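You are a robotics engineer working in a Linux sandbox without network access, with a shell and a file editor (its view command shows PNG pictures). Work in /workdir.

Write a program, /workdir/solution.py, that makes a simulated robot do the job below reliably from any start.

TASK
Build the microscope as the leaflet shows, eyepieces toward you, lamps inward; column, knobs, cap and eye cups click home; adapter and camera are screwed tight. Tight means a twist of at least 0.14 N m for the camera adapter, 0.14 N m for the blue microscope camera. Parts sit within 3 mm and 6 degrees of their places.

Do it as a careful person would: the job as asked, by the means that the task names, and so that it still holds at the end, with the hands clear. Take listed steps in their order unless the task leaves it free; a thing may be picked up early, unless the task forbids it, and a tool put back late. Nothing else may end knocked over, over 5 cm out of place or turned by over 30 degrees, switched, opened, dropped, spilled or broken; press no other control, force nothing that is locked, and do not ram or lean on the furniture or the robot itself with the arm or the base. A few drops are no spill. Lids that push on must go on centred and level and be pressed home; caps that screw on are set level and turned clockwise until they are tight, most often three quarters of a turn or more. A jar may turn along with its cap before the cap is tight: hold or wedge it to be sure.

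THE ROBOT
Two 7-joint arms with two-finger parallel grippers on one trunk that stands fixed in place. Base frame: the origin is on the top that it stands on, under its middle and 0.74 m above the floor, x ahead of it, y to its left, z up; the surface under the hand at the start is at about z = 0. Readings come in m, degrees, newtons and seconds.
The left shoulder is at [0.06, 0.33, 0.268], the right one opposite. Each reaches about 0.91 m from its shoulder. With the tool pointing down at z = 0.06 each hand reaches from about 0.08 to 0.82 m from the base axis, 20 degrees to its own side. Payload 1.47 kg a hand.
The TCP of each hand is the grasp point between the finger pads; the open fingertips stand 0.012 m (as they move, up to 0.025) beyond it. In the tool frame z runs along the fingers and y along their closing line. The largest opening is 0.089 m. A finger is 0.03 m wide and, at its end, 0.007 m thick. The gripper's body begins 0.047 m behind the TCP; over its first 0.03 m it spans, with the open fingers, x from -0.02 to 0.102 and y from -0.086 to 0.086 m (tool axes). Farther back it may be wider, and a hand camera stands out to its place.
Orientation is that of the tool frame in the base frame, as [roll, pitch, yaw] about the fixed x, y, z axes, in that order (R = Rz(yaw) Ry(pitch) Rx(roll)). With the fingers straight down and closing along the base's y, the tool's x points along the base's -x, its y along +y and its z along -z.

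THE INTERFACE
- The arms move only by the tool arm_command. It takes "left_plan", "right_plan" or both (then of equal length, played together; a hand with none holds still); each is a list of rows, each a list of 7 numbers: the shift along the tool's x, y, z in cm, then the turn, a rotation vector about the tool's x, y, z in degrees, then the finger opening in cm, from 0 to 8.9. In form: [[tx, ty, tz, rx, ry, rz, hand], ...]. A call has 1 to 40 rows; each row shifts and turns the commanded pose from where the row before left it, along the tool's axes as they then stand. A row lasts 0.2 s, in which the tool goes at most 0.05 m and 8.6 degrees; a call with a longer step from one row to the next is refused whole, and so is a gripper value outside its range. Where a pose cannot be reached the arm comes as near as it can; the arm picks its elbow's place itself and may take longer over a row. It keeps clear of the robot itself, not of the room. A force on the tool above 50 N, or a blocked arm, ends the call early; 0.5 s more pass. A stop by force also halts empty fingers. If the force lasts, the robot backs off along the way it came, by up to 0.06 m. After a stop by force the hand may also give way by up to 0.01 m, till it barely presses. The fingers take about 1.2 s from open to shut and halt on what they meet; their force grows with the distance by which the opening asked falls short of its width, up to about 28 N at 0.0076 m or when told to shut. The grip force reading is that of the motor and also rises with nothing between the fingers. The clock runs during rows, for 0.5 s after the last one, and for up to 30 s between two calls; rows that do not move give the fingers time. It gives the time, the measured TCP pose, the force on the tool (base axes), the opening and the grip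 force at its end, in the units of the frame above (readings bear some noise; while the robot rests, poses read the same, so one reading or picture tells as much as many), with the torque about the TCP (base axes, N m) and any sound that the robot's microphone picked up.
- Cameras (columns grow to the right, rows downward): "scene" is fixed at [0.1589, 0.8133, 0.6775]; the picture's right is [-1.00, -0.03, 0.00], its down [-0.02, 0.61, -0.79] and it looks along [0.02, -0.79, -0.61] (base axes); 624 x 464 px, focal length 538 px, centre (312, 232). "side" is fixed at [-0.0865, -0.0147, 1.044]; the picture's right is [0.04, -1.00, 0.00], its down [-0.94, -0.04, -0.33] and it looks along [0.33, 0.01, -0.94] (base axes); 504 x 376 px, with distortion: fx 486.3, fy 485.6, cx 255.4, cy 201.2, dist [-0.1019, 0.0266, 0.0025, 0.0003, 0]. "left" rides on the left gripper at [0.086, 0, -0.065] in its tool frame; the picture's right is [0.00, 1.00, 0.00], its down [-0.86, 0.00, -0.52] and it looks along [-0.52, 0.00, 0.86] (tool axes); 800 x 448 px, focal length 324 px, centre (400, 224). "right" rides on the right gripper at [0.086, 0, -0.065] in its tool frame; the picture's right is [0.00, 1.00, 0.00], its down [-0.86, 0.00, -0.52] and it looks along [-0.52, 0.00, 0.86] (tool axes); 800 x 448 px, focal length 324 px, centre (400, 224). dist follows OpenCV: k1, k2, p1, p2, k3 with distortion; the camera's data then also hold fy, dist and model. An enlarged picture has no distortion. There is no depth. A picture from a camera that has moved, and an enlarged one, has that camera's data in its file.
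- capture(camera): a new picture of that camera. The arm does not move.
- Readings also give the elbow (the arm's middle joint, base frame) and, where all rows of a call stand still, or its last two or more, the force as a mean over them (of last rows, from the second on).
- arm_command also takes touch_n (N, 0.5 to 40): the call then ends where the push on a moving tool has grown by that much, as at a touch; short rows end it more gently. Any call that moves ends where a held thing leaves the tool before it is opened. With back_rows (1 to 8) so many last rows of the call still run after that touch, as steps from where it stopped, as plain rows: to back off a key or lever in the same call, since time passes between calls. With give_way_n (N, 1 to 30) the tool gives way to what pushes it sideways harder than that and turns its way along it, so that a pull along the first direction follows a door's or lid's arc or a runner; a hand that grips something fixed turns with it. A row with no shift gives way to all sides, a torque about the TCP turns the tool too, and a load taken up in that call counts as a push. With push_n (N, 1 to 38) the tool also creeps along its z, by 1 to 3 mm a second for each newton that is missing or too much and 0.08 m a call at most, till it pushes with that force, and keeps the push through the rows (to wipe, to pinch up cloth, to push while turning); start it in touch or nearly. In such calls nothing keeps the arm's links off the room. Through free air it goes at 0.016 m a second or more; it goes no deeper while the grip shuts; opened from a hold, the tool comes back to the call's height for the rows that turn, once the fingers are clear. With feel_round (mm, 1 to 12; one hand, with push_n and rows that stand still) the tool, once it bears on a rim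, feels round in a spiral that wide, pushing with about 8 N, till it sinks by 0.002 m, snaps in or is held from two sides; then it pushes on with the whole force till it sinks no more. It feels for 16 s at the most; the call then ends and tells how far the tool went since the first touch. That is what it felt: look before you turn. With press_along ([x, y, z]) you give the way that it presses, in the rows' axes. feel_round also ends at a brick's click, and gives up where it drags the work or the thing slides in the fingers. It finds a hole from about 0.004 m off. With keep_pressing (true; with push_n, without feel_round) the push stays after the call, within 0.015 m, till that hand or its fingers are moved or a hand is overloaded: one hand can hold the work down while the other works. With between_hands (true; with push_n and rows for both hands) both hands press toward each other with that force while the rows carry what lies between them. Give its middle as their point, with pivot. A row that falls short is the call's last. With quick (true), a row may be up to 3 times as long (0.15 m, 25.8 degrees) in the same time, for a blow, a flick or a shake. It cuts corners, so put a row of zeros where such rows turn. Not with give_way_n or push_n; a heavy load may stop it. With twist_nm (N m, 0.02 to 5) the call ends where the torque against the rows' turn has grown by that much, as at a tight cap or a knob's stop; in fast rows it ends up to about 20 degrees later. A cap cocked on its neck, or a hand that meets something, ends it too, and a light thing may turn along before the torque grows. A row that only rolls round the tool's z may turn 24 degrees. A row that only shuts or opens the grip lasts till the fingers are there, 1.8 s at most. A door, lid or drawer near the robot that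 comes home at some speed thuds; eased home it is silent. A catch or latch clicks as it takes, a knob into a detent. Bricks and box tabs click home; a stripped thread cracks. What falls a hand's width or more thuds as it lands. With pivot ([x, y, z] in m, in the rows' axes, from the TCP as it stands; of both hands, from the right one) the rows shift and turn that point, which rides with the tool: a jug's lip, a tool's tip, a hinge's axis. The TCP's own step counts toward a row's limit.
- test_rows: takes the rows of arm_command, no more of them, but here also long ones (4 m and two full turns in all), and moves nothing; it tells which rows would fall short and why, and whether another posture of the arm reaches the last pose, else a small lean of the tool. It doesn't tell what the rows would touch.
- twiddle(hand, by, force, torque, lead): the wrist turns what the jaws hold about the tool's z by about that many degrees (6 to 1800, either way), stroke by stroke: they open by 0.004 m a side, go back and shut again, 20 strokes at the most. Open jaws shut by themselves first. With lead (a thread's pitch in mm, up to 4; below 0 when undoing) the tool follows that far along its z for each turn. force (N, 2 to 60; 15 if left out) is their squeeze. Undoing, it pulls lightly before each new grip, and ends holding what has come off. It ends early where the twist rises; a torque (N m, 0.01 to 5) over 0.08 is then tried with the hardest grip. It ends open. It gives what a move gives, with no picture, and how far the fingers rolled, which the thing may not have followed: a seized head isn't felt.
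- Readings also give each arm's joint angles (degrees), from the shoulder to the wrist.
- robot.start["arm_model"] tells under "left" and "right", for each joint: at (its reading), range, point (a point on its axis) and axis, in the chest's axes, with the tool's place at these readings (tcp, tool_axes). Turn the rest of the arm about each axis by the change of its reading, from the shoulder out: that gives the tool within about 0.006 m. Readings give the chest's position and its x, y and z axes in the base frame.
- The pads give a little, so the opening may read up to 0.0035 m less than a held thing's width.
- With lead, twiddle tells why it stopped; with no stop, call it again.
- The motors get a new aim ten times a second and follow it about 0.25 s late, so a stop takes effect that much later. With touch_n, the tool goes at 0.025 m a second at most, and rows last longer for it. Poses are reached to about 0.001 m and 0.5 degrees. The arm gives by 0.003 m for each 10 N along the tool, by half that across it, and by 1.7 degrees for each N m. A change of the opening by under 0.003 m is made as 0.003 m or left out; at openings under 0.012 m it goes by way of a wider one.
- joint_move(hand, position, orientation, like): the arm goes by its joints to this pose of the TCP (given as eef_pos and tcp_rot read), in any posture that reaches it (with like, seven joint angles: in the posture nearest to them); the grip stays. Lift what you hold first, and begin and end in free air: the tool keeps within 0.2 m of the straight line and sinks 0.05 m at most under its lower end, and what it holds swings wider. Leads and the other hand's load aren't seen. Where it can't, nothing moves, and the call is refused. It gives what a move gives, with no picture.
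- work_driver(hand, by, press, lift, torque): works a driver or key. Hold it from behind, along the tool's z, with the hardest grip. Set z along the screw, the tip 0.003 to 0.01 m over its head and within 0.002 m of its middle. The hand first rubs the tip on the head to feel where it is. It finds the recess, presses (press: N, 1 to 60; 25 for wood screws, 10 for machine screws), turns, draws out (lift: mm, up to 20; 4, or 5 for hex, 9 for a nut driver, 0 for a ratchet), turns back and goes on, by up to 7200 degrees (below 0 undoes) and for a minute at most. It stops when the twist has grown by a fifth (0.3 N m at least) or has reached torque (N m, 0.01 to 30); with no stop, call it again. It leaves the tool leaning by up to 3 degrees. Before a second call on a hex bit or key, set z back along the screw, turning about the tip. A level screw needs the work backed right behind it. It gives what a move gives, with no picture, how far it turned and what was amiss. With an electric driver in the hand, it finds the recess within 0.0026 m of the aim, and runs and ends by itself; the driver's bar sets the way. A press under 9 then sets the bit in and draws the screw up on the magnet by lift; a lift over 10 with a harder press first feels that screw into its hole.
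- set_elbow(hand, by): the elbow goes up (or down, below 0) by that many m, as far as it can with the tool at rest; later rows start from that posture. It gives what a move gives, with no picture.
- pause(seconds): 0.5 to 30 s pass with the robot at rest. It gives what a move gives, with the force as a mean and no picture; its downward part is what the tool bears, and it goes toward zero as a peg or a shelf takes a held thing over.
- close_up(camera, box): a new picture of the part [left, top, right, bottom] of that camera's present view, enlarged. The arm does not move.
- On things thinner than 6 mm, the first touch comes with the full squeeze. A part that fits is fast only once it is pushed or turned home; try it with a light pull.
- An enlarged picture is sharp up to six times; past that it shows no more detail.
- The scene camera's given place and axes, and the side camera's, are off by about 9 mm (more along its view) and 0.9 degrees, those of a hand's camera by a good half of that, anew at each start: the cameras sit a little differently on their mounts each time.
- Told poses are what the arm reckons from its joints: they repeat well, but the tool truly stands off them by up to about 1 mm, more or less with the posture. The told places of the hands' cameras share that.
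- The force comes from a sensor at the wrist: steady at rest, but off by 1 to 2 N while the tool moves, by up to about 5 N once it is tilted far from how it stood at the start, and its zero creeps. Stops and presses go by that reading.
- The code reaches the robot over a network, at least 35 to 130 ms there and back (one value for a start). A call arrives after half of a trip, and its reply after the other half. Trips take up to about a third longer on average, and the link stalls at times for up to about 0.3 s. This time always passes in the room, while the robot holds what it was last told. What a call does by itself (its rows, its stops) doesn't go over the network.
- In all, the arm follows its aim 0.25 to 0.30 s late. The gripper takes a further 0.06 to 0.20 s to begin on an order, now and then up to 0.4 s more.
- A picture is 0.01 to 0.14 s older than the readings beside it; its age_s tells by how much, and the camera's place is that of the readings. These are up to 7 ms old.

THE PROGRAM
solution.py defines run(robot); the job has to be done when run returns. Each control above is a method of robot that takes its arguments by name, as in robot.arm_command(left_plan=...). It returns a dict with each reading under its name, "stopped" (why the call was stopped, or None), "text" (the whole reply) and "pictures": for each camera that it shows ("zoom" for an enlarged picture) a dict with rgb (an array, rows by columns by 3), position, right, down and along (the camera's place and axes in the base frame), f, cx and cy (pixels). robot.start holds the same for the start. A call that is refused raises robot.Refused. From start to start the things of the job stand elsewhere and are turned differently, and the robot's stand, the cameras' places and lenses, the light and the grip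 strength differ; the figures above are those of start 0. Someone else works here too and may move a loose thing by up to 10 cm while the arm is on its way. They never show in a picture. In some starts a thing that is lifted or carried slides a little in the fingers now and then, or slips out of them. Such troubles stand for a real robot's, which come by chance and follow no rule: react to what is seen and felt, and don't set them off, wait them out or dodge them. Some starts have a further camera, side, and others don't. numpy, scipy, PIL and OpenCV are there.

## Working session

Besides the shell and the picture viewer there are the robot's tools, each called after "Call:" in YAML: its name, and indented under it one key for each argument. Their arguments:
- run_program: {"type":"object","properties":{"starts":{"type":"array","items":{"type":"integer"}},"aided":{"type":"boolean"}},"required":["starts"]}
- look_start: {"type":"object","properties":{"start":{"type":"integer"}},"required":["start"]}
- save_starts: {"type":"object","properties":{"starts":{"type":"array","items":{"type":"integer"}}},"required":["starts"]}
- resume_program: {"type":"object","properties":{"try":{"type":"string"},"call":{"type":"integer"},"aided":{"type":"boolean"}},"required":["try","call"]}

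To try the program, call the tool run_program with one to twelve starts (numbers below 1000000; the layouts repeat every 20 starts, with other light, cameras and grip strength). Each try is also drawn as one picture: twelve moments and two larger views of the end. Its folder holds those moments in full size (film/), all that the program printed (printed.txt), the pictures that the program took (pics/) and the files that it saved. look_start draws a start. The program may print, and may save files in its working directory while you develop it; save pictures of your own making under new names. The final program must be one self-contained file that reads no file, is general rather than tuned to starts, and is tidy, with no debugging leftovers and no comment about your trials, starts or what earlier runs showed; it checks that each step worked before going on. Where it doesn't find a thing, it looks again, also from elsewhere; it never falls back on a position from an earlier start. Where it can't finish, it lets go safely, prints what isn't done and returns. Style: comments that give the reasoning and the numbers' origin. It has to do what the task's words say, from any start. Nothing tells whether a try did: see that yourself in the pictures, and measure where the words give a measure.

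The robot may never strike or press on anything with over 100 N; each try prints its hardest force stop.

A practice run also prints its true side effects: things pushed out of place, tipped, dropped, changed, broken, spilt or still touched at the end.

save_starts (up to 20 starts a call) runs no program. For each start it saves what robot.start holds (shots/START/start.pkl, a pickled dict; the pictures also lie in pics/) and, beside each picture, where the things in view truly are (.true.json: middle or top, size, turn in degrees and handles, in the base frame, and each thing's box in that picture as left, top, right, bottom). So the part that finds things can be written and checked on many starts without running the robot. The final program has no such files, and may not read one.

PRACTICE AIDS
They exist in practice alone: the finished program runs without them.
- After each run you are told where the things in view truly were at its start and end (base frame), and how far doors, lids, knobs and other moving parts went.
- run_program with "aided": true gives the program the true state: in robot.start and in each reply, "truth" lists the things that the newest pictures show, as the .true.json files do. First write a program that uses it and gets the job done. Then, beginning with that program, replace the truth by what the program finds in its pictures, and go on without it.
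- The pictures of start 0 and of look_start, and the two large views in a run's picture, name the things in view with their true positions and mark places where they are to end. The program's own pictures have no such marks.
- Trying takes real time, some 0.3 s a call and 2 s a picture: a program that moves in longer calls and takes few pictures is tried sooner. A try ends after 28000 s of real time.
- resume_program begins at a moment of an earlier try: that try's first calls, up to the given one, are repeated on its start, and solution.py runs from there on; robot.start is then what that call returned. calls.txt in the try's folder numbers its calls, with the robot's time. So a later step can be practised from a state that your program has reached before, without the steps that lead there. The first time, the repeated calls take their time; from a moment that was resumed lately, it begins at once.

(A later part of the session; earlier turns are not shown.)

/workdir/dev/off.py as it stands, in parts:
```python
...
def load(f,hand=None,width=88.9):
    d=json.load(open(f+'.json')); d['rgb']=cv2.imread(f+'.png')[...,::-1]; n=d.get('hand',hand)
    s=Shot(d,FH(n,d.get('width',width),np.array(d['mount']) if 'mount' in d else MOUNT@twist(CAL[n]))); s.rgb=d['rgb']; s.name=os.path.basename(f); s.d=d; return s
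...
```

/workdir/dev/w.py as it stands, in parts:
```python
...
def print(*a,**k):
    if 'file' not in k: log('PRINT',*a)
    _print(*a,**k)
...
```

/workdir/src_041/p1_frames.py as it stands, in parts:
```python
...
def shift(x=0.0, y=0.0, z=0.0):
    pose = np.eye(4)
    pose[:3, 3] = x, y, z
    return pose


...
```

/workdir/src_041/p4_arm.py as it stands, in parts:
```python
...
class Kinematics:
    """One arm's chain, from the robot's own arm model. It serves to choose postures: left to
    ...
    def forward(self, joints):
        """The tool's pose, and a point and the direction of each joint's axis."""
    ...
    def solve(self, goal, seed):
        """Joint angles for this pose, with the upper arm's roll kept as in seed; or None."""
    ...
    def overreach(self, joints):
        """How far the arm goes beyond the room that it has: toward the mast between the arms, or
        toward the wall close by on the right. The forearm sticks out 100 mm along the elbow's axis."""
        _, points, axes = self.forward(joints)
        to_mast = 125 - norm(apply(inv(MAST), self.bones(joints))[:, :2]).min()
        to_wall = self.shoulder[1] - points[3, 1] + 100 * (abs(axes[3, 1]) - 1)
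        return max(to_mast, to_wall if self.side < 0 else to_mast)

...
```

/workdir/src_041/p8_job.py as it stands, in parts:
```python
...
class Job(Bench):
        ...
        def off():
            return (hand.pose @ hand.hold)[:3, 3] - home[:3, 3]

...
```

```bash
cd /workdir; python3 dev/ev.py 041 | cut -c1-220
```

```text
## 041_start13
6@209: hold 0.62/0.95 [-2.3  0.1  2.  -0.  -2.2 -0. ]
7@233: hold 0.64/0.95 [-1.5  0.   2.1 -0.  -2.5  0. ]
12@417: HEAD 0.1 0.2 True
14@554: HEAD -6.9 1.0 True
14@566: HEAD -1.3 1.3 True
18@699: r 86. -16. 0. 116. -12. 80. 90.]]
18@699: The right eye cup: the right arm was stopped on its way (stopped (right hand): the arm was blocked; the commanded pose is now the measured one).
18@753: HEAD -1.8 0.6 True
18@756: done [snap, snap, snap, snap, snap, snap] []
## 041_start15
2@117: The left clip: it is turned by 7 degrees.
2@163: search 31 calls [-0.7 0.2 20.]->[0.1 0.4 0.]
4@208: hold 0.52/0.92 [-2.6  0.   0.5 -0.   3.9  0.1]
6@257: hold 0.72/0.96 [-1.5  0.1  1.5 -0.  -1.4 -0. ]
8@348: search 15 calls [-0.7 -0.1 19.3]->[-0.2 0.4 1.7]
9@387: search 19 calls [0.7 -0.4 28.7]->[-0.9 0.1 -0.1]
12@479: HEAD -0.2 -0.3 True
14@636: HEAD -15.5 0.3 True
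14@655: HEAD -12.2 0.5 True
14@667: HEAD -8.4 0.4 True
14@679: HEAD -5.6 0.4 True
14@694: HEAD -3.0 0.3 True
14@707: HEAD 0.1 0.5 True
17@793: search 15 calls [1. -0.6 18.3]->[-0. 0.5 1.6]
17@799: l heard: pop]
18@922: HEAD 0.1 0.7 True
18@923: done [snap, snap, snap, snap, pop, snap, snap, snap, pop, snap] []
## 041_start2
1@80: hold 0.69/0.93 [-0.8 -0.4  2.9  0.3 -2.5 -0. ]
1@108: search 27 calls [-0.7 -0.1 20.7]->[-1. -1. -0.9]
2@165: search 39 calls [-0.1 0.2 20.1]->[0.2 0.9 -0.5]
4@211: hold 0.78/0.93 [ 1.8  0.  -0.1 -0.  -0.1 -0.1]
5@231: l stopped in row 4 (left hand): the held thing left the tool; the commanded pose is now the 
5@231: The focus arm: it slipped in the fingers.
6@279: hold 0.69/0.96 [-1.  -0.   1.4 -0.  -1.8 -0. ]
6@303: search 23 calls [20.5 -0.1 -0.6]->[0.4 -0.3 -2.]
11@443: r stopped in row 5 (right hand): the held thing left the tool; the commanded pose is now the
11@443: The objective: it slipped in the fingers.
12@517: HEAD 0.4 0.4 True
14@663: HEAD -6.9 0.8 True
14@675: HEAD -4.0 1.3 True
14@690: HEAD -0.3 1.4 True
16@752: search 15 calls [0.1 0.1 32.2]->[-0.5 -0.2 1.1]
18@869: hold 0.7/0.83 [ 0.5 -0.   0.1  0.  -1.8 -0. ]
18@876: search 15 calls [-0.2 -0.1 17.7]->[0.3 -0.3 1.3]
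18@898: HEAD -0.5 0.3 True
18@901: done [snap, snap, snap, snap, snap, snap] []
## 041_start27
1@98: search 15 calls [-0.4 -0.2 20.5]->[0.2 -0.8 0.]
2@130: search 15 calls [0.3 -0.3 20.2]->[-0.6 -0.6 0.6]
4@180: hold 0.77/0.93 [-1.3  0.  -0.2  0.   1.5 -0.1]
4@201: search 20 calls [-0.8 -0.5 163.4]->[-2.6 -1.3 -0.3]
5@234: search 15 calls [-2.5 0.8 120.5]->[-0.7 -1. 0.2]
6@253: hold 0.79/0.97 [ 0.9  0.1  0.5  0.  -3.4  0. ]
7@292: search 11 calls [20.5 -0.4 -0.3]->[-1.1 0.4 -0.7]
8@442: search 19 calls [-0.3 -0.3 19.1]->[-0.7 0.2 1.1]
12@566: HEAD 0.8 -1.7 True
14@710: HEAD -9.6 -0.8 True
14@722: HEAD -7.3 -0.7 True
14@734: HEAD -4.9 -0.7 True
14@746: HEAD -0.6 -0.8 True
18@882: r 86. -17. 0. 117. -12. 80. 90.]]
18@882: The right eye cup: the right arm was stopped on its way (stopped (right hand): the arm was blocked; the commanded pose is now the measured one).
18@885: r 86. -17. 0. 117. -12. 79. 89.]]
18@885: The right eye cup: the right arm was stopped on its way (stopped (right hand): the arm was blocked; the commanded pose is now the measured one).
18@888: r the right forearm leant on something, up to 9 N]
18@905: r stopped in row 4 (right hand): the held thing left the tool; the commanded pose is now the
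18@905: The right eye cup: it slipped in the fingers.
18@908: hold 0.14/0.29 [-0.3  0.1 -0.4 -0.  -0.3  0. ]
18@910: HEAD -1.6 -1.6 True
18@928: hold 0.64/0.75 [0.8 0.1 0.6 0.  2.6 0. ]
18@940: The right eye cup: it isnt where it was seen.
18@960: hold 0.65/0.77 [ 1.5 -0.6  2.1  0.2 -1.7  0.1]
18@972: The right eye cup: it isnt where it was seen.
18@983: The right eye cup: no free way for the right hand.
18@986: HEAD -1.5 -1.4 True
18@988: The right eye cup: no free way for the right hand.
log(=====,i,seat.name,real@990: FAILED right eye cup Failure("the right eye cup couldnt be fitted in 8 tries")
```

```bash
cd /workdir; awk '$1>=868 && $1<=990' runs/041_start27/log.txt | cut -c1-260 | sed 's/  */ /g'
```

```text
868 r 3 t1800 p [376.6 72.8 172.4] y-89 F [-1. 1.6 1.7] M [0.16, 0.01, 0.15] w19.9 
869 r 3 t1801 p [376.6 72.8 172.4] y-89 F [0.7 2.3 2.7] M [0.18, 0.0, 0.16] w19.9 
870 r 3 t1802 p [376.6 72.8 172.4] y-89 F [-0.3 0.5 3.6] M [0.18, -0.02, 0.16] w19.9 
871 r 1 t1804 p [376.7 72.7 172.1] y-89 F [ 0.8 -0.2 0.3] M [0.02, 0.05, 0.12] w39.5 
872 r 4 t1805 p [376.1 19.3 186.3] y-89 F [ 0.8 -0.2 0.3] M [0.02, 0.04, 0.11] w39.5 
873 l swing t1810 p [299.9 620.5 349.7] y50 F [ 0.2 0.3 -0.8] M [-0.05, 0.05, -0.01] w26.3 q [-49 -20 -1 116 0 83 0] 
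874 r 1 t1811 p [376.1 19.6 186.2] y-89 F [ 0.8 -0.2 0.4] M [0.0, 0.04, 0.11] w49.6 
875 r swing t1814 p [ 209.1 -280.3 104.3] y0 F [ 1.3 -0.2 0.6] M [0.05, 0.16, -0.03] w49.6 q [ -6 -35 19 167 14 71 0] 
876 SEE eye cup [876] True met [0.96] moved [-0.3 0.6 0.7 0. -0. -0. ] at [ 199.5 -280.1 4.7 0. -0. 0. ]
877 r 17 {'touch_n': 6} t1818 p [ 208.6 -279.8 34. ] y0 F [ 1.5 -0.3 0.3] M [0.06, 0.2, -0.03] w49.6 
878 SEE eye cup [878] True met [0.99] moved [-0. -0. 0.1 0. -0. 0. ] at [ 199.5 -280.1 4.8 0. -0. 0. ]
878 SEE eye cup [876, 878] True met [0.97] moved [ 0.2 0. 0.1 0. -0. 0. ] at [ 199.6 -280.1 4.8 0. -0. 0. ]
879 r 1 t1820 p [ 208.8 -279.9 34.1] y-0 F [ 1.5 -0.5 0.5] M [0.07, 0.19, -0.04] w33.3 
880 r 4 {'touch_n': 25} t1821 p [ 208.7 -279.8 42. ] y-0 F [ 1.2 -0.1 -0.3] M [0.04, 0.19, -0.02] w33.3 
881 r 4 t1823 p [ 208.3 -280. 82.7] y-0 F [1.1 0.1 0.2] M [0.01, 0.15, -0.01] w33.3 
882 r swing t1825 p [247. -96.6 207.4] y4 F [1.4 0. 0.1] M [0.03, 0.23, 0.0] w33.3 q [ 43 -30 6 147 6 67 41] ['the right forearm leant on something, up to 32 N', 'stopped (right hand): the arm was blocked; the commanded pose is now the measured on
882 PRINT The right eye cup: the right arm was stopped on its way (stopped (right hand): the arm was blocked; the commanded pose is now the measured one).
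883 r 3 t1826 p [247.3 -97.1 206.7] y4 F [ 1.3 -0.2 0.2] M [0.05, 0.21, -0.02] w33.3 
884 HOLD 884 [0.79, 0.88, 0.66, 0.68, 0.68, 0.71, 0.64, 0.66, 0.61, 0.56, 0.62, 0.88, 0.88, 0.64, 0.64, 0.57] moved [-0.1 0.3 0.1 -0.1 0.2 0. ]
885 r swing t1829 p [244.1 -87.1 214.4] y4 F [1.1 0. 0.5] M [0.04, 0.18, -0.01] w33.3 q [ 46 -30 5 146 6 67 43] ['the right forearm leant on something, up to 17 N', 'stopped (right hand): the arm was blocked; the commanded pose is now the measured 
885 PRINT The right eye cup: the right arm was stopped on its way (stopped (right hand): the arm was blocked; the commanded pose is now the measured one).
886 r 3 t1831 p [244. -87.2 214. ] y4 F [ 1.1 -0.1 0.4] M [0.04, 0.18, -0.01] w33.3 
887 HOLD 887 [0.87] moved [-0. 0.3 0.1 -0.1 -0.1 0. ]
888 r swing t1833 p [ 208.6 -279.5 73.9] y0 F [1.5 0. 0.1] M [0.02, 0.22, -0.01] w33.3 q [ -5 -28 20 169 15 63 0] ['the right forearm leant on something, up to 9 N']
889 HOLD 889 [0.9] moved [ 0. 0.1 0. -0. -0.1 0. ]
890 r 10 {'touch_n': 6} t1836 p [ 209.2 -278.9 45.1] y0 F [1.3 0. 0.5] M [0.01, 0.16, 0.0] w33.3 
890 in off [ 0.3 0.4 11. ]
895 CREEP [0.3 0.4 0. ] -> [-0. 0.8 0. ] -0.4 p [ 208.9 -278.5 35.7] F [ 1.3 -0.5 0.2]
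896 r 10 {'touch_n': 3} t1845 p [ 209.3 -278.6 33. ] y0 F [ 1.2 -0.3 0.2] M [0.06, 0.17, -0.03] w33.3 ['TOUCH']
896 out off [ 0.4 0.7 -1.1]
897 r 1 t1846 p [ 209.2 -278.6 32.9] y0 F [ 1.4 -0.3 0.2] M [0.06, 0.19, -0.03] w47.9 
898 r 5 t1848 p [ 208.5 -278.5 103. ] y-0 F [ 1.4 -0.2 0. ] M [0.05, 0.22, -0.03] w47.9 
898 CHOSE right lean 24/19 w 36 yaw -30 to -29 2.9s
899 r 1 t1853 p [ 208.5 -278.5 102.9] y-0 F [ 1.4 -0.2 0.1] M [0.04, 0.2, -0.02] w51.2 
900 r swing t1854 p [ 207.5 -284.7 104.9] y-30 F [ 1.4 -0.2 0. ] M [0.04, 0.21, 0.02] w51.2 q [-19 -41 21 170 24 74 13] 
901 SEE eye cup [901] True met [0.95] moved [ 0.5 1.6 0. -0. -0. -0. ] at [ 200.2 -278.5 4.8 0. -0. 0. ]
902 r 18 {'touch_n': 6} t1859 p [ 208. -282.9 34.4] y-30 F [ 1.5 -0.1 0.3] M [0.03, 0.2, 0.03] w51.2 
903 SEE eye cup [903] True met [0.99] moved [-0.3 -0. 0.2 0. -0. -0. ] at [ 199.9 -278.5 5. 0. -0. 0. ]
903 SEE eye cup [901, 903] True met [0.97] moved [ 0.5 -0.2 0.2 -0. -0. -0. ] at [ 200.4 -278.7 5.2 -0. -0. -0. ]
904 r 1 t1860 p [ 208.1 -282.9 34.6] y-30 F [ 1.3 -0.2 0.7] M [0.02, 0.22, 0.03] w33.6 
905 r 4 {'touch_n': 25} t1862 p [ 208.2 -282.6 42.5] y-30 F [ 1.6 -0.4 0.2] M [0.08, 0.23, 0.02] w41.7 ['stopped in row 4 (right hand): the held thing left the tool; the commanded pose is now the measured one']
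905 PRINT The right eye cup: it slipped in the fingers.
906 r 18 {'touch_n': 15} t1866 p [ 207.7 -284.2 105.8] y-30 F [ 1.5 -0.1 0.2] M [0.03, 0.21, 0.02] w33.3 
907 r 3 t1868 p [ 207.6 -284.1 105.7] y-30 F [ 1.5 -0.3 0.2] M [0.06, 0.2, 0.01] w33.3 
908 HOLD 908 [0.14, 0.22, 0.08, 0.08, 0.03, 0.28, 0.07, 0.03, 0.03, 0.04, 0.2, 0.26, 0.15, 0.13, 0.09, 0.29] moved [-0.3 0.1 -0.4 -0. -0.3 0. ]
909 r swing t1873 p [251.3 91.6 364.4] y180 F [ 1.6 -0.4 -0.1] M [0.1, 0.25, -0.01] w33.3 q [ 64 -2 1 97 0 85 -114] 
910 SEE microscope head [910] True met [0.81, 0.4, 0.36, 0.27, 0.39, 0.41, 0.35, 0.21, 0.21, 0.18, 0.18, 0.17, 0.17, 0.14, 0.12, 0.13, 0.12, 0.14, 0.12, 0.8] moved [ 1. -0.6 0.6 0. 0. -0.4] at [264.1 89.4 123.1 0. -0.8 -1.6]
910 SEE base [910] True met [0.89] moved [ 1. 0.1 -0. 0. -0. 0. ] at [262.5 91. 24. 0. -0. -0.1]
910 HEAD -1.6 -1.6 True
911 r 1 t1878 p [251.3 91.5 364.4] y180 F [ 1.7 -0.5 -0.2] M [0.1, 0.27, -0.01] w88.8 
912 r swing t1883 p [ 247.9 -259.5 279.7] y-90 F [ 1.6 -0.1 0.1] M [0.04, 0.23, -0.13] w88.8 q [-10 -57 40 145 2 92 102] 
914 r swing t1885 p [ 230. -241.9 279.5] y-90 F [ 1.6 -0.5 0.1] M [0.08, 0.22, -0.12] w88.8 q [ -4 -57 40 144 3 95 107] 
916 r swing t1887 p [ 247.7 -171.7 279.6] y-90 F [ 1. 0.1 -0.1] M [0.0, 0.15, -0.08] w88.8 q [ 31 -27 22 133 -10 96 140] 
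917 FIND eye cup [array([ 204.2, -280.2, 30.4, -0.2, -177.1, 9.5])] [(0.65, 0.77, 173), (0.62, 0.83, 0), (0.72, 0.55, 0), (0.47, 0.76, 54)]
917 CHOSE left lean 63/30 w 36 yaw 168 to 180 5.9s
917 CHOSE right lean 63/30 w 36 yaw 168 to -135 1.8s
917 CHOSE right lean 30/60 w 36 yaw 45 to 90 1.6s
918 r 1 t1906 p [ 247.8 -172.3 279.9] y-90 F [ 1.2 -0.2 -0.1] M [0.04, 0.17, -0.09] w50.1 
919 r swing t1914 p [ 216. -278.7 106.9] y168 F [1.1 0.2 0.1] M [0.0, 0.09, 0.02] w50.1 q [ 11 11 -2 139 6 92 -170] 
920 SEE eye cup [920] True met [0.86] moved [ 0.6 -0.6 1.7 3.9 0. -0.2] at [ 204.8 -280.8 32.1 -0.3 -177.3 3.5]
921 r 17 {'touch_n': 6} t1918 p [ 217.1 -280.8 37.3] y176 F [1.2 0.1 0.2] M [0.0, 0.07, 0.01] w50.1 
922 SEE eye cup [922] True met [0.73, 0.79, 0.33, 0.32, 0.38, 0.77] moved [ 2.2 -0.8 -1.2 -1.7 4.5 -0.1] at [ 207. -281.6 30.9 -0.4 -172.7 6.1]
922 SEE eye cup [920, 922] True met [0.78, 0.48, 0.47, 0.4, 0.27, 0.77] moved [ 0.1 -0.2 -0.2 5.4 7.6 -1.2] at [ 207.2 -281.8 30.7 -1.3 -165.1 -2.1]
923 r 5 t1921 p [ 219.9 -282. 35.5] y-177 F [-0.6 0.2 5.4] M [-0.07, -0.4, -0.03] w50.1 
924 r 1 t1922 p [ 220. -282.1 35.6] y-176 F [-1.8 0.4 5.4] M [-0.08, -0.36, 0.0] w33.3 
925 r 4 {'touch_n': 25} t1924 p [ 220.7 -282.2 42.1] y-176 F [1.1 0.2 0.1] M [0.0, 0.03, 0.03] w33.3 
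926 r 13 t1928 p [ 220.5 -281.3 362.5] y-176 F [ 1.1 -0.2 -0.2] M [0.02, 0.08, -0.03] w33.3 
927 r swing t1934 p [ 344. -297.6 73.3] y-135 F [ 1.4 -0.3 -0.2] M [0.08, 0.19, 0.08] w33.3 q [-16 -27 20 174 80 29 67] 
928 HOLD 928 [0.64, 0.74, 0.75, 0.68, 0.66, 0.72, 0.61, 0.39, 0.33, 0.56, 0.6, 0.72, 0.74, 0.63, 0.67, 0.46] moved [0.8 0.1 0.6 0. 2.6 0. ]
929 r 10 {'touch_n': 6} t1938 p [ 345.1 -297.4 45.3] y-135 F [ 1.5 -0.4 -0.1] M [0.08, 0.2, 0.1] w33.6 
929 in off [-11.2 -0.1 0.3]
934 CREEP [0.2 0.1 0. ] -> [-0.3 -0.7 0. ] 0.6 p [ 344.6 -298.2 36.7] F [1.4 0. 0. ]
935 r 11 {'touch_n': 3} t1947 p [ 345. -298.6 33.4] y-135 F [ 1.5 -0.6 0.4] M [0.08, 0.2, 0.11] w33.3 ['TOUCH']
935 out off [ 0.7 -0.8 -0.6]
936 r 1 t1948 p [ 345. -298.5 33.4] y-135 F [ 1.4 -0.3 0.1] M [0.08, 0.19, 0.1] w48.4 
937 r 5 t1950 p [ 345.1 -298.4 103.5] y-135 F [ 1.3 -0.2 0. ] M [0.06, 0.17, 0.07] w48.4 
937 CHOSE right lean 30/60 w 36 yaw 45 to 90 0.6s
938 r 1 t1952 p [ 345.2 -298.3 103.5] y-135 F [ 1.2 -0.2 0.1] M [0.07, 0.18, 0.08] w48.4 
939 r swing t1955 p [ 368.5 -272.8 106.7] y45 F [ 1.4 -0.2 0. ] M [0.04, 0.2, -0.08] w48.4 q [ 13 3 6 135 -14 70 -18] ['LIKE [ 19. 3. 0. 135. -13. 70. -18.]']
940 SEE eye cup [940] False met [0.1, 0.15, 0.08, 0.12, 0.11, 0.1] moved [-0. 0. 0. 0. 0. 0.] at [ 350.2 -292.1 22. -35.2 84.9 35.2]
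940 PRINT The right eye cup: it isn't where it was seen.
941 r 3 t1957 p [ 368.4 -272.9 106.6] y45 F [ 1.3 -0.1 -0.1] M [0.03, 0.19, -0.08] w48.4 
942 r 1 t1958 p [ 368.5 -272.9 106.6] y45 F [ 1.2 -0.3 0.1] M [0.06, 0.17, -0.08] w88.5 
943 r swing t1962 p [ 390. -259.3 280.4] y-90 F [ 1.5 -0.5 0.2] M [0.11, 0.21, -0.12] w88.5 q [ 9 -18 19 128 -22 84 122] 
945 r swing t1964 p [ 309.4 -250.7 279.9] y-90 F [ 1.6 -0.2 0. ] M [0.05, 0.23, -0.12] w88.5 q [ 13 -32 21 138 -16 88 123] 
947 r swing t1966 p [ 389.7 -181.6 280. ] y-90 F [ 1.3 -0.2 -0.3] M [0.02, 0.19, -0.1] w88.5 q [ 40 -8 0 118 -23 91 134] 
948 FIND eye cup [array([ 384.7, -258.3, 30.3, 0.4, 175.3, -3.1])] [(0.63, 0.78, 175), (0.79, 0.54, 0), (0.7, 0.54, 1), (0.47, 0.83, 16)]
948 CHOSE left lean 64/30 w 36 yaw -66 to -180 4.1s
948 CHOSE right lean 64/30 w 36 yaw -66 to -135 1.8s
948 CHOSE right lean 30/60 w 36 yaw 45 to 90 0.4s
949 r 1 t1982 p [ 389.8 -181.7 279.9] y-90 F [ 1.3 -0.1 -0.2] M [0.02, 0.18, -0.1] w50.4 
950 r swing t1984 p [ 378. -247.7 106.8] y-67 F [ 1.2 -0.1 0. ] M [0.03, 0.09, -0.11] w50.4 q [ 68 6 -18 149 -61 72 158] 
951 SEE eye cup [951] True met [0.94] moved [-0. 0.2 2.1 -0.7 1.7 -0.1] at [ 384.6 -258.1 32.4 0.5 177. -4.2]
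952 r 17 {'touch_n': 6} t1988 p [ 377.9 -247. 37.8] y-63 F [ 1.4 -0.2 0.1] M [0.05, 0.12, -0.13] w50.4 
953 SEE eye cup [953] True met [0.75, 0.37, 0.46, 0.53, 0.32, 0.75] moved [-0.6 2.1 -1.4 -9.1 -2.1 -0.4] at [ 384. -256. 31. 0.8 174. -18.1]
953 SEE eye cup [951, 953] True met [0.72, 0.35, 0.35, 0.4, 0.46, 0.72] moved [-1.5 -0.2 1.1 -0.9 -8.5 1.7] at [ 382.5 -256.2 32.1 -0.5 165.3 -18.3]
954 r 5 t1991 p [ 376.5 -244.9 38.6] y-77 F [ 1.8 -2.3 17.5] M [1.21, 1.06, -0.06] w50.4 
955 r 1 t1993 p [ 376.6 -244.6 39.1] y-78 F [ 1.2 -2.5 18.6] M [1.19, 1.04, 0.03] w33.6 
956 r 4 {'touch_n': 25} t1995 p [ 375.4 -244.8 42.6] y-82 F [ 0.9 -0.3 0. ] M [0.03, 0.06, -0.07] w33.6 
957 r 4 t1997 p [ 375.4 -244.5 82.6] y-82 F [ 1.5 -0.3 -0.4] M [-0.01, 0.04, -0.13] w33.6 
958 r swing t2000 p [ 342.3 -299.2 152.9] y-135 F [ 1.2 -0.2 -0.1] M [0.07, 0.16, 0.08] w33.6 q [-26 -51 19 174 57 51 88] 
959 r 5 t2002 p [ 343.8 -298.9 71.9] y-135 F [ 1.1 -0.4 0.1] M [0.08, 0.17, 0.08] w33.6 
960 HOLD 960 [0.65, 0.68, 0.77, 0.68, 0.54, 0.55, 0.55, 0.49, 0.34, 0.28, 0.64, 0.64, 0.66, 0.75, 0.68, 0.43] moved [ 1.5 -0.6 2.1 0.2 -1.7 0.1]
961 r 9 {'touch_n': 6} t2005 p [ 342. -299.1 45.9] y-135 F [ 1.3 -0.3 -0.1] M [0.08, 0.19, 0.09] w33.6 
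961 in off [ 5.7 9.6 -0.3]
966 CREEP [-0.4 -0.1 0. ] -> [-0.4 0.2 0. ] -0.6 p [ 342. -298.8 36.1] F [ 1.4 -0.5 0.1]
967 r 10 {'touch_n': 3} t2014 p [ 342.4 -299. 33.3] y-135 F [ 1.5 -0.2 0.6] M [0.03, 0.22, 0.07] w33.6 ['TOUCH']
967 out off [-0.8 -1.2 0. ]
968 r 1 t2016 p [ 342.3 -299. 33.3] y-135 F [1.4 0.1 0.1] M [0.04, 0.21, 0.07] w48.4 
969 r 5 t2018 p [ 342.1 -299.5 103.1] y-135 F [1.3 0. 0.1] M [0.04, 0.19, 0.07] w48.4 
969 CHOSE right lean 30/60 w 36 yaw 45 to -75 1.1s
970 r 1 t2020 p [ 342.2 -299.4 103.1] y-135 F [ 1.4 -0.1 0.1] M [0.05, 0.2, 0.07] w48.4 
971 r swing t2023 p [ 368.7 -273.2 107.3] y45 F [ 1.5 -0.1 0.3] M [0.04, 0.2, -0.09] w48.4 q [ 12 3 7 135 -14 70 -18] ['LIKE [ 19. 3. 0. 135. -13. 70. -18.]']
972 SEE eye cup [972] False met [0.09, 0.12, 0.09, 0.11, 0.1, 0.09] moved [ 0. 0. -0. 0. 0. 0.] at [ 350.2 -292.1 22. 73.2 95.4 119.3]
972 PRINT The right eye cup: it isn't where it was seen.
973 r 3 t2025 p [ 368.5 -273.2 107.1] y45 F [ 1.5 -0.1 0.3] M [0.04, 0.2, -0.08] w48.4 
974 r 1 t2027 p [ 368.5 -273.2 107.1] y45 F [1.5 0. 0.2] M [0.02, 0.21, -0.08] w88.5 
975 r swing t2031 p [ 390.6 -260.1 279.9] y-90 F [1.4 0. 0.5] M [0.06, 0.2, -0.11] w88.5 q [ 8 -18 20 128 -22 84 122] 
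977 r swing t2032 p [ 310.2 -251.5 279.7] y-90 F [1.4 0. 0.1] M [0.03, 0.2, -0.11] w88.5 q [ 13 -32 22 138 -16 88 122] 
979 r swing t2034 p [ 390.1 -182. 279.9] y-90 F [ 1.2 -0.3 0. ] M [0.06, 0.18, -0.09] w88.5 q [ 41 -8 -1 118 -23 91 134] 
980 FIND eye cup [array([ 385.6, -256.8, 29.6, 0.5, 175.7, -3.8])] [(0.62, 0.81, 175), (0.74, 0.52, 0), (0.47, 0.82, 10), (0.67, 0.52, 1)]
980 CHOSE left lean 64/30 w 36 yaw -65 to -180 3.2s
980 CHOSE right lean 56/30 w 36 yaw 123 to -135 1.4s
980 CHOSE right lean 30/60 w 36 yaw 45 to 90 0.5s
981 r 1 t2048 p [ 389.9 -182.1 279.9] y-90 F [ 1.4 -0.5 0. ] M [0.08, 0.19, -0.1] w49.6 
982 r swing t2053 p [ 430.2 -360. 440.3] y-0 F [ 1.3 -0.3 -0.2] M [0.07, 0.21, -0.01] w49.6 q [ -4 -16 -1 99 0 98 -4] 
983 r 4 t2055 p [ 429.6 -359.6 399.7] y-0 F [ 1.2 -0.2 0.2] M [0.07, 0.19, -0.01] w49.6 
983 PRINT The right eye cup: no free way for the right hand.
984 r 5 t2058 p [ 429. -359.6 480.4] y-0 F [ 1. -0.3 0.1] M [0.08, 0.17, -0.01] w49.6 
985 r swing t2061 p [252.3 91.6 364.2] y180 F [ 1.7 -0.1 0.2] M [0.05, 0.26, -0.01] w49.6 q [ 57 -2 8 97 0 85 -115] ['LIKE [ 65. -3. 0. 98. 0. 85. -114.]']
986 SEE microscope head [986] True met [0.81, 0.37, 0.35, 0.27, 0.37, 0.44, 0.46, 0.22, 0.18, 0.19, 0.19, 0.17, 0.15, 0.13, 0.14, 0.13, 0.12, 0.15, 0.16, 0.81] moved [-0.2 -0. 0.1 0. 0. 0. ] at [263.9 89.4 123.2 0. -0.7 -1.6]
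986 SEE base [986] True met [0.77, 0.19, 0.49, 0.59, 0.27, 0.77] moved [ 0.4 -0.2 0. 0. -0. 0. ] at [262.9 90.8 24. 0. -0. -0.1]
986 HEAD -1.5 -1.4 True
986 CHOSE left lean 64/30 w 36 yaw -65 to -180 1.5s
986 CHOSE right lean 56/30 w 36 yaw 123 to -135 1.6s
986 CHOSE right lean 30/60 w 36 yaw 45 to 180 0.6s
987 r 1 t2072 p [252.4 91.4 364.4] y180 F [ 1.7 -0.1 0.3] M [0.05, 0.27, -0.01] w49.6 
988 r swing t2076 p [ 429.2 -359.8 400.2] y-0 F [ 1.5 -0.5 -0.3] M [0.1, 0.24, -0.01] w49.6 q [ -3 -19 -1 108 0 91 -4] 
988 PRINT The right eye cup: no free way for the right hand.
988 CHOSE left lean 64/30 w 36 yaw -65 to -180 1.3s
988 CHOSE right lean 56/30 w 36 yaw 123 to -135 1.7s
988 CHOSE right lean 30/60 w 36 yaw 45 to 180 0.5s
989 r 1 t2085 p [ 429.5 -359.4 400.1] y-0 F [ 1.4 -0.3 -0.3] M [0.07, 0.23, -0.01] w49.6 
990 r swing t2087 p [ 429.5 -359.4 400.1] y-0 F [ 1.4 -0.3 -0.2] M [0.07, 0.23, 0.0] w49.6 q [ -3 -19 -1 108 0 91 -4] 
990 PRINT The right eye cup: no free way for the right hand.
990 Traceback (most recent call last):
990 PRINT FAILED right eye cup Failure("the right eye cup couldn't be fitted in 8 tries")
```

```bash
cd /workdir; awk '$1>=686 && $1<=712' runs/041_start13/log.txt | cut -c1-300 | sed 's/  */ /g'; grep -n "^ *699\b\|^ *882\b" runs/041_start13/calls.txt runs/041_start27/calls.txt | cut -c1-600
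```

```text
686 r 3 t1393 p [376.5 73.6 172.8] y-90 F [ 0.8 -0.9 -0.7] M [0.42, -0.07, 0.3] w19.8 
687 r 1 t1394 p [376.6 73.5 172.6] y-90 F [ 1.3 -1.5 -1.2] M [0.23, -0.05, 0.28] w39.7 
688 r 4 t1396 p [373.8 19.4 187.6] y-90 F [ 1.1 -1.1 -1.4] M [0.23, -0.06, 0.25] w39.7 
689 l swing t1400 p [299.7 620.8 349.6] y50 F [-0.5 -0.9 0.1] M [0.1, -0.08, -0.01] w26.2 q [-49 -20 -1 117 0 83 0] 
690 r 1 t1401 p [373.8 19.7 187.5] y-90 F [ 1.3 -1.2 -1.5] M [0.24, -0.06, 0.28] w49.6 
691 r swing t1404 p [ 214.6 -282.2 104.5] y-0 F [-0.6 1.6 -0.4] M [-0.22, -0.04, 0.11] w49.6 q [ -6 -34 18 166 14 71 0] 
692 SEE eye cup [692] True met [0.91] moved [-0.6 0.9 0.7 0. 0. -0. ] at [ 204.1 -281.6 4.7 0. 0. 0. ]
693 r 17 {'touch_n': 6} t1408 p [ 212.4 -281.1 33.3] y-0 F [-0.3 1.7 -0.4] M [-0.22, -0.01, 0.11] w49.6 
694 SEE eye cup [694] True met [0.96] moved [ 0.2 -0.5 0.2 0. 0. -0. ] at [ 204.3 -282.1 4.9 0. 0. 0. ]
694 SEE eye cup [692, 694] True met [0.89] moved [-0.1 0.4 -0. 0. 0. 0. ] at [ 204.2 -281.7 4.8 0. 0. 0. ]
695 r 3 t1410 p [ 213.7 -282.5 34.8] y0 F [-0.3 1.6 -0.3] M [-0.22, -0.01, 0.1] w49.6 
696 r 1 t1411 p [ 213.7 -282.5 35.3] y0 F [-0.3 1.6 0.1] M [-0.25, 0.02, 0.11] w33.3 
697 r 4 {'touch_n': 25} t1413 p [ 214. -282.5 43.2] y0 F [-0.1 1.6 -0.6] M [-0.22, 0.01, 0.1] w33.3 
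698 r 4 t1415 p [ 213.8 -282.4 83.6] y0 F [-0.4 1.9 -0.3] M [-0.25, -0.04, 0.13] w33.3 
699 r swing t1417 p [250.6 -91.7 211.9] y4 F [ 0.1 0.8 -0.6] M [-0.12, 0.01, 0.01] w33.3 q [ 44 -29 4 146 6 67 42] ['the right forearm leant on something, up to 29 N', 'stopped (right hand): the arm was blocked; the commanded pose is now the measured one', 'LIKE [ 86. -16. 0. 116. -12.
699 PRINT The right eye cup: the right arm was stopped on its way (stopped (right hand): the arm was blocked; the commanded pose is now the measured one).
700 r 3 t1418 p [250.6 -92.2 211.5] y4 F [ 0.2 1. -0.8] M [-0.16, 0.03, 0.01] w33.3 
701 HOLD 701 [0.69, 0.78, 0.52, 0.34, 0.42, 0.82, 0.48, 0.39, 0.27, 0.26, 0.3, 0.79, 0.82, 0.41, 0.38, 0.35] moved [-0.4 0.6 0.3 -0.2 -0.1 0. ]
702 r swing t1422 p [132.2 64.4 339.4] y-2 F [ 0.5 -0.3 -0.5] M [0.03, 0.04, 0.01] w33.3 q [ 83 -16 3 116 -11 79 90] 
703 l 1 t1423 p [300. 620.4 349.5] y50 F [-0.7 -1. 0.4] M [0.11, -0.1, -0.01] w39.7 
704 l swing t1426 p [374. 160.4 187.2] y91 F [-0.7 -1. 0. ] M [0.04, -0.02, 0.13] w39.7 q [-15 -4 4 152 73 83 32] 
706 l 13 {'touch_n': 4} t1429 p [377.1 109. 173.3] y89 F [-0.7 -0.6 -0.5] M [-0.06, -0.02, 0.11] w39.7 
707 l 1 t1430 p [375.5 108.8 173. ] y90 F [-3.6 -0.5 -0.1] M [-0.04, 0.03, 0.05] w19.8 
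708 l 3 t1431 p [375.5 108.8 173. ] y90 F [-6. 0.3 4.8] M [0.0, 0.09, 0.08] w19.8 
709 l 3 t1433 p [375.7 108.8 172.9] y90 F [-9.3 1.1 8.4] M [-0.05, 0.13, 0.08] w19.8 
710 l 3 t1434 p [375.7 108.8 172.9] y90 F [-10.3 1.5 11.5] M [-0.04, 0.17, 0.05] w19.8 
711 l 3 t1435 p [375.7 108.9 172.9] y90 F [-9.2 -0.5 11.2] M [-0.04, 0.18, 0.03] w19.8 
712 l 3 t1436 p [375.8 108.9 172.8] y90 F [-11.3 -0.3 11.7] M [-0.07, 0.17, 0.04] w19.8 
runs/041_start13/calls.txt:699:699 1416.6 s joint_move
runs/041_start27/calls.txt:699:699 1403.0 s arm_command
runs/041_start27/calls.txt:882:882 1825.2 s joint_move
```

```bash
cd /workdir; cat > /tmp/k.py <<'EOF'
exec(open('/workdir/dev/off.py').read())
for st in (13,):
    s=pickle.load(open(f'/workdir/shots/{st}/start.pkl','rb'))
    chest=shift(*(1000*np.array(s['chest position']))); K=Kinematics(s['arm_model']['right'],chest)
    for q in ([43,-30,6,147,6,67,41],[46,-30,5,146,6,67,43],[44,-29,4,146,6,67,42],[86,-16,0,116,-12,80,90],[-6,-34,18,166,14,71,0],[-10,-57,40,145,2,92,102]):
        q=np.array(q,float); T,P,A=K.forward(q); print(q,'tool',T[:3,3].round(),'elbow',P[3].round(),A[3].round(2),'wrist',P[5].round(),'over',K.overreach(q).round())
EOF
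python3 /tmp/k.py; grep -h "leant" runs/0*/log.txt | grep -v PRINT | sed 's/  */ /g' | cut -c1-260 | tail -40
```

```text
[ 43. -30.   6. 147.   6.  67.  41.] tool [246. -96. 209.] elbow [ -18. -395.  548.] [-0.74  0.67 -0.05] wrist [ 212. -145.  461.] over 32.0
[ 46. -30.   5. 146.   6.  67.  43.] tool [240. -84. 217.] elbow [ -13. -400.  548.] [-0.77  0.64 -0.04] wrist [ 207. -139.  467.] over 33.0
[ 44. -29.   4. 146.   6.  67.  42.] tool [251. -94. 212.] elbow [ -12. -394.  550.] [-0.74  0.68 -0.03] wrist [ 220. -145.  463.] over 32.0
[ 86. -16.   0. 116. -12.  80.  90.] tool [136.  63. 339.] elbow [  58. -360.  564.] [-1.    0.07  0.  ] wrist [ 83. -11. 581.] over -63.0
[ -6. -34.  18. 166.  14.  71.   0.] tool [ 215. -282.  106.] elbow [ -60. -301.  539.] [-0.16  0.97 -0.17] wrist [ 243. -284.  363.] over -32.0
[-10. -57.  40. 145.   2.  92. 102.] tool [ 252. -261.  281.] elbow [-154. -258.  461.] [-0.21  0.82 -0.54] wrist [ 176. -147.  500.] over -91.0
524 r swing t1152 p [ 274.6 -161.4 203.3] y-0 F [-0.3 0.2 0.6] M [0.0, -0.05, 0.03] w33.3 q [ 31 -33 6 150 4 70 35] ['the right forearm leant on something, up to 76 N', 'hardest press of base, trunk or arm so far: 56 N', 'stops so far: 1', 'stopped (right hand
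526 r 4 t1156 p [ 272.5 -160.2 218.7] y0 F [-0.5 -0.1 -0.2] M [0.02, -0.07, 0.02] w33.3 ['the right forearm leant on something, up to 58 N', 'hardest press of base, trunk or arm so far: 58 N', 'stops so far: 2', 'stopped in row 3 (right hand): the arm was bloc
540 r swing t1189 p [ 277.6 -167.6 191.3] y22 F [-0.3 0. -0.2] M [0.02, -0.06, 0.03] w33.3 q [ 28 -32 10 151 2 68 12] ['the right forearm leant on something, up to 68 N', 'hardest press of base, trunk or arm so far: 58 N', 'stops so far: 3', 'stopped (right ha
562 r swing t1230 p [ 287.1 -223.5 141.4] y-25 F [-0.6 -0.6 -0.3] M [0.1, -0.07, 0.0] w33.6 q [ 18 -30 2 159 9 61 39] ['the right forearm leant on something, up to 74 N', 'hardest press of base, trunk or arm so far: 58 N', 'stops so far: 4', 'stopped (right ha
565 r swing t1235 p [ 289.2 -195.8 169.5] y-23 F [-0.5 -0.5 -0.3] M [0.09, -0.08, 0.0] w33.6 q [ 24 -32 2 155 7 65 45] ['the right forearm leant on something, up to 61 N', 'hardest press of base, trunk or arm so far: 58 N', 'stops so far: 5', 'stopped (right h
579 r swing t1270 p [ 290.5 -228.2 143.4] y154 F [-0.4 -0.5 -0.1] M [0.09, -0.06, 0.0] w31.8 q [ 20 -31 -1 159 6 61 -138] ['the right forearm leant on something, up to 198 N', 'hardest press of base, trunk or arm so far: 163 N', 'stops so far: 6', 'stopped (ri
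699 r swing t1417 p [250.6 -91.7 211.9] y4 F [ 0.1 0.8 -0.6] M [-0.12, 0.01, 0.01] w33.3 q [ 44 -29 4 146 6 67 42] ['the right forearm leant on something, up to 29 N', 'stopped (right hand): the arm was blocked; the commanded pose is now the measured one', 'LI
882 r swing t1825 p [247. -96.6 207.4] y4 F [1.4 0. 0.1] M [0.03, 0.23, 0.0] w33.3 q [ 43 -30 6 147 6 67 41] ['the right forearm leant on something, up to 32 N', 'stopped (right hand): the arm was blocked; the commanded pose is now the measured one', 'LIKE [ 8
885 r swing t1829 p [244.1 -87.1 214.4] y4 F [1.1 0. 0.5] M [0.04, 0.18, -0.01] w33.3 q [ 46 -30 5 146 6 67 43] ['the right forearm leant on something, up to 17 N', 'stopped (right hand): the arm was blocked; the commanded pose is now the measured one', 'LIKE 
888 r swing t1833 p [ 208.6 -279.5 73.9] y0 F [1.5 0. 0.1] M [0.02, 0.22, -0.01] w33.3 q [ -5 -28 20 169 15 63 0] ['the right forearm leant on something, up to 9 N']
```

View /workdir/runs/041_start27/film.png

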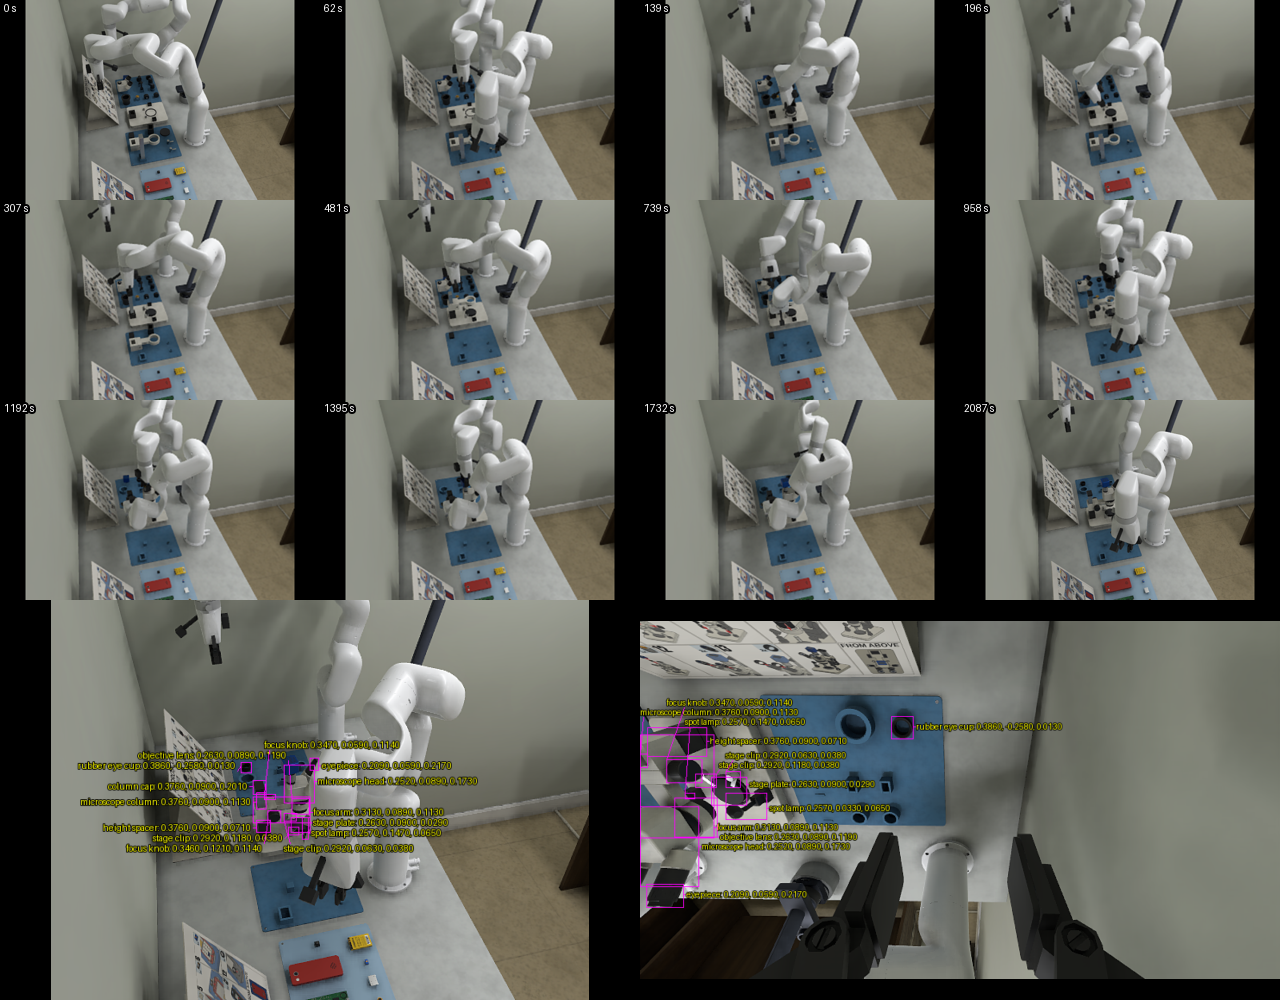

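```bash
cd /workdir; cat > /tmp/k.py <<'EOF'
exec(open('/workdir/dev/off.py').read())
s=pickle.load(open(f'/workdir/shots/13/start.pkl','rb'))
chest=shift(*(1000*np.array(s['chest position']))); K=Kinematics(s['arm_model']['right'],chest)
q0=np.array([-6,-34,18,166,14,71,0.]); T=K.forward(q0)[0]; T[2,3]=83.6; q0=K.solve(T,q0); print(q0)
q1=np.array([86,-16,0,116,-12,80,90.])
for sh in np.linspace(0,1,11):
    q=q0+sh*(q1-q0); T,P,A=K.forward(q); print(round(sh,1),q.round(),'tool',T[:3,3].round(),'elbow',P[3].round(),'over',K.overreach(q).round())
for q in ([31,-33,6,150,4,70,35],[28,-32,10,151,2,68,12],[18,-30,2,159,9,61,39],[24,-32,2,155,7,65,45],[20,-31,-1,159,6,61,-138]):
    q=np.array(q,float); T,P,A=K.forward(q); print(q,'tool',T[:3,3].round(),'elbow',P[3].round(),A[3].round(2),'over',K.overreach(q).round())
EOF
python3 /tmp/k.py; grep -l "leant" runs/0*/log.txt; grep -h -B3 "leant" runs/01[456]*/log.txt | sed 's/  */ /g' | cut -c1-420 | head -30
```

```text
[ -5.2  -29.61  18.   167.79  14.11  64.88   0.43]
0.0 [ -5. -30.  18. 168.  14.  65.   0.] tool [ 215. -282.   84.] elbow [ -39. -305.  547.] over -28.0
0.1 [  4. -28.  16. 163.  11.  66.   9.] tool [ 235. -254.  105.] elbow [ -35. -322.  550.] over -14.0
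0.2 [ 13. -27.  14. 157.   9.  68.  18.] tool [ 250. -221.  128.] elbow [ -28. -337.  552.] over -4.0
0.3 [ 22. -26.  13. 152.   6.  69.  27.] tool [ 259. -185.  151.] elbow [ -18. -350.  554.] over 3.0
0.4 [ 31. -24.  11. 147.   4.  71.  36.] tool [ 261. -146.  176.] elbow [  -7. -360.  556.] over 4.0
0.5 [ 40. -23.   9. 142.   1.  72.  45.] tool [ 256. -107.  201.] elbow [   5. -366.  558.] over 2.0
0.6 [ 50. -21.   7. 137.  -2.  74.  54.] tool [244. -68. 227.] elbow [  17. -370.  560.] over -4.0
0.7 [ 59. -20.   5. 132.  -4.  75.  63.] tool [226. -31. 254.] elbow [  29. -372.  561.] over -14.0
0.8 [ 68. -19.   4. 126.  -7.  77.  72.] tool [202.   4. 282.] elbow [  40. -370.  562.] over -28.0
0.9 [ 77. -17.   2. 121.  -9.  78.  81.] tool [171.  36. 310.] elbow [  50. -366.  563.] over -44.0
1.0 [ 86. -16.   0. 116. -12.  80.  90.] tool [136.  63. 339.] elbow [  58. -360.  564.] over -63.0
[ 31. -33.   6. 150.   4.  70.  35.] tool [ 272. -163.  201.] elbow [ -42. -385.  542.] [-0.59  0.81 -0.06] over 36.0
[ 28. -32.  10. 151.   2.  68.  12.] tool [ 278. -169.  190.] elbow [ -42. -374.  544.] [-0.59  0.8  -0.09] over 24.0
[ 18. -30.   2. 159.   9.  61.  39.] tool [ 284. -222.  138.] elbow [ -37. -360.  548.] [-0.34  0.94 -0.02] over 24.0
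[ 24. -32.   2. 155.   7.  65.  45.] tool [ 285. -198.  168.] elbow [ -42. -373.  544.] [-0.43  0.9  -0.02] over 33.0
[  20.  -31.   -1.  159.    6.   61. -138.] tool [ 289. -230.  142.] elbow [ -39. -367.  546.] [-0.33  0.94  0.01] over 32.0
runs/027_start0/log.txt
runs/041_start13/log.txt
runs/041_start27/log.txt
```

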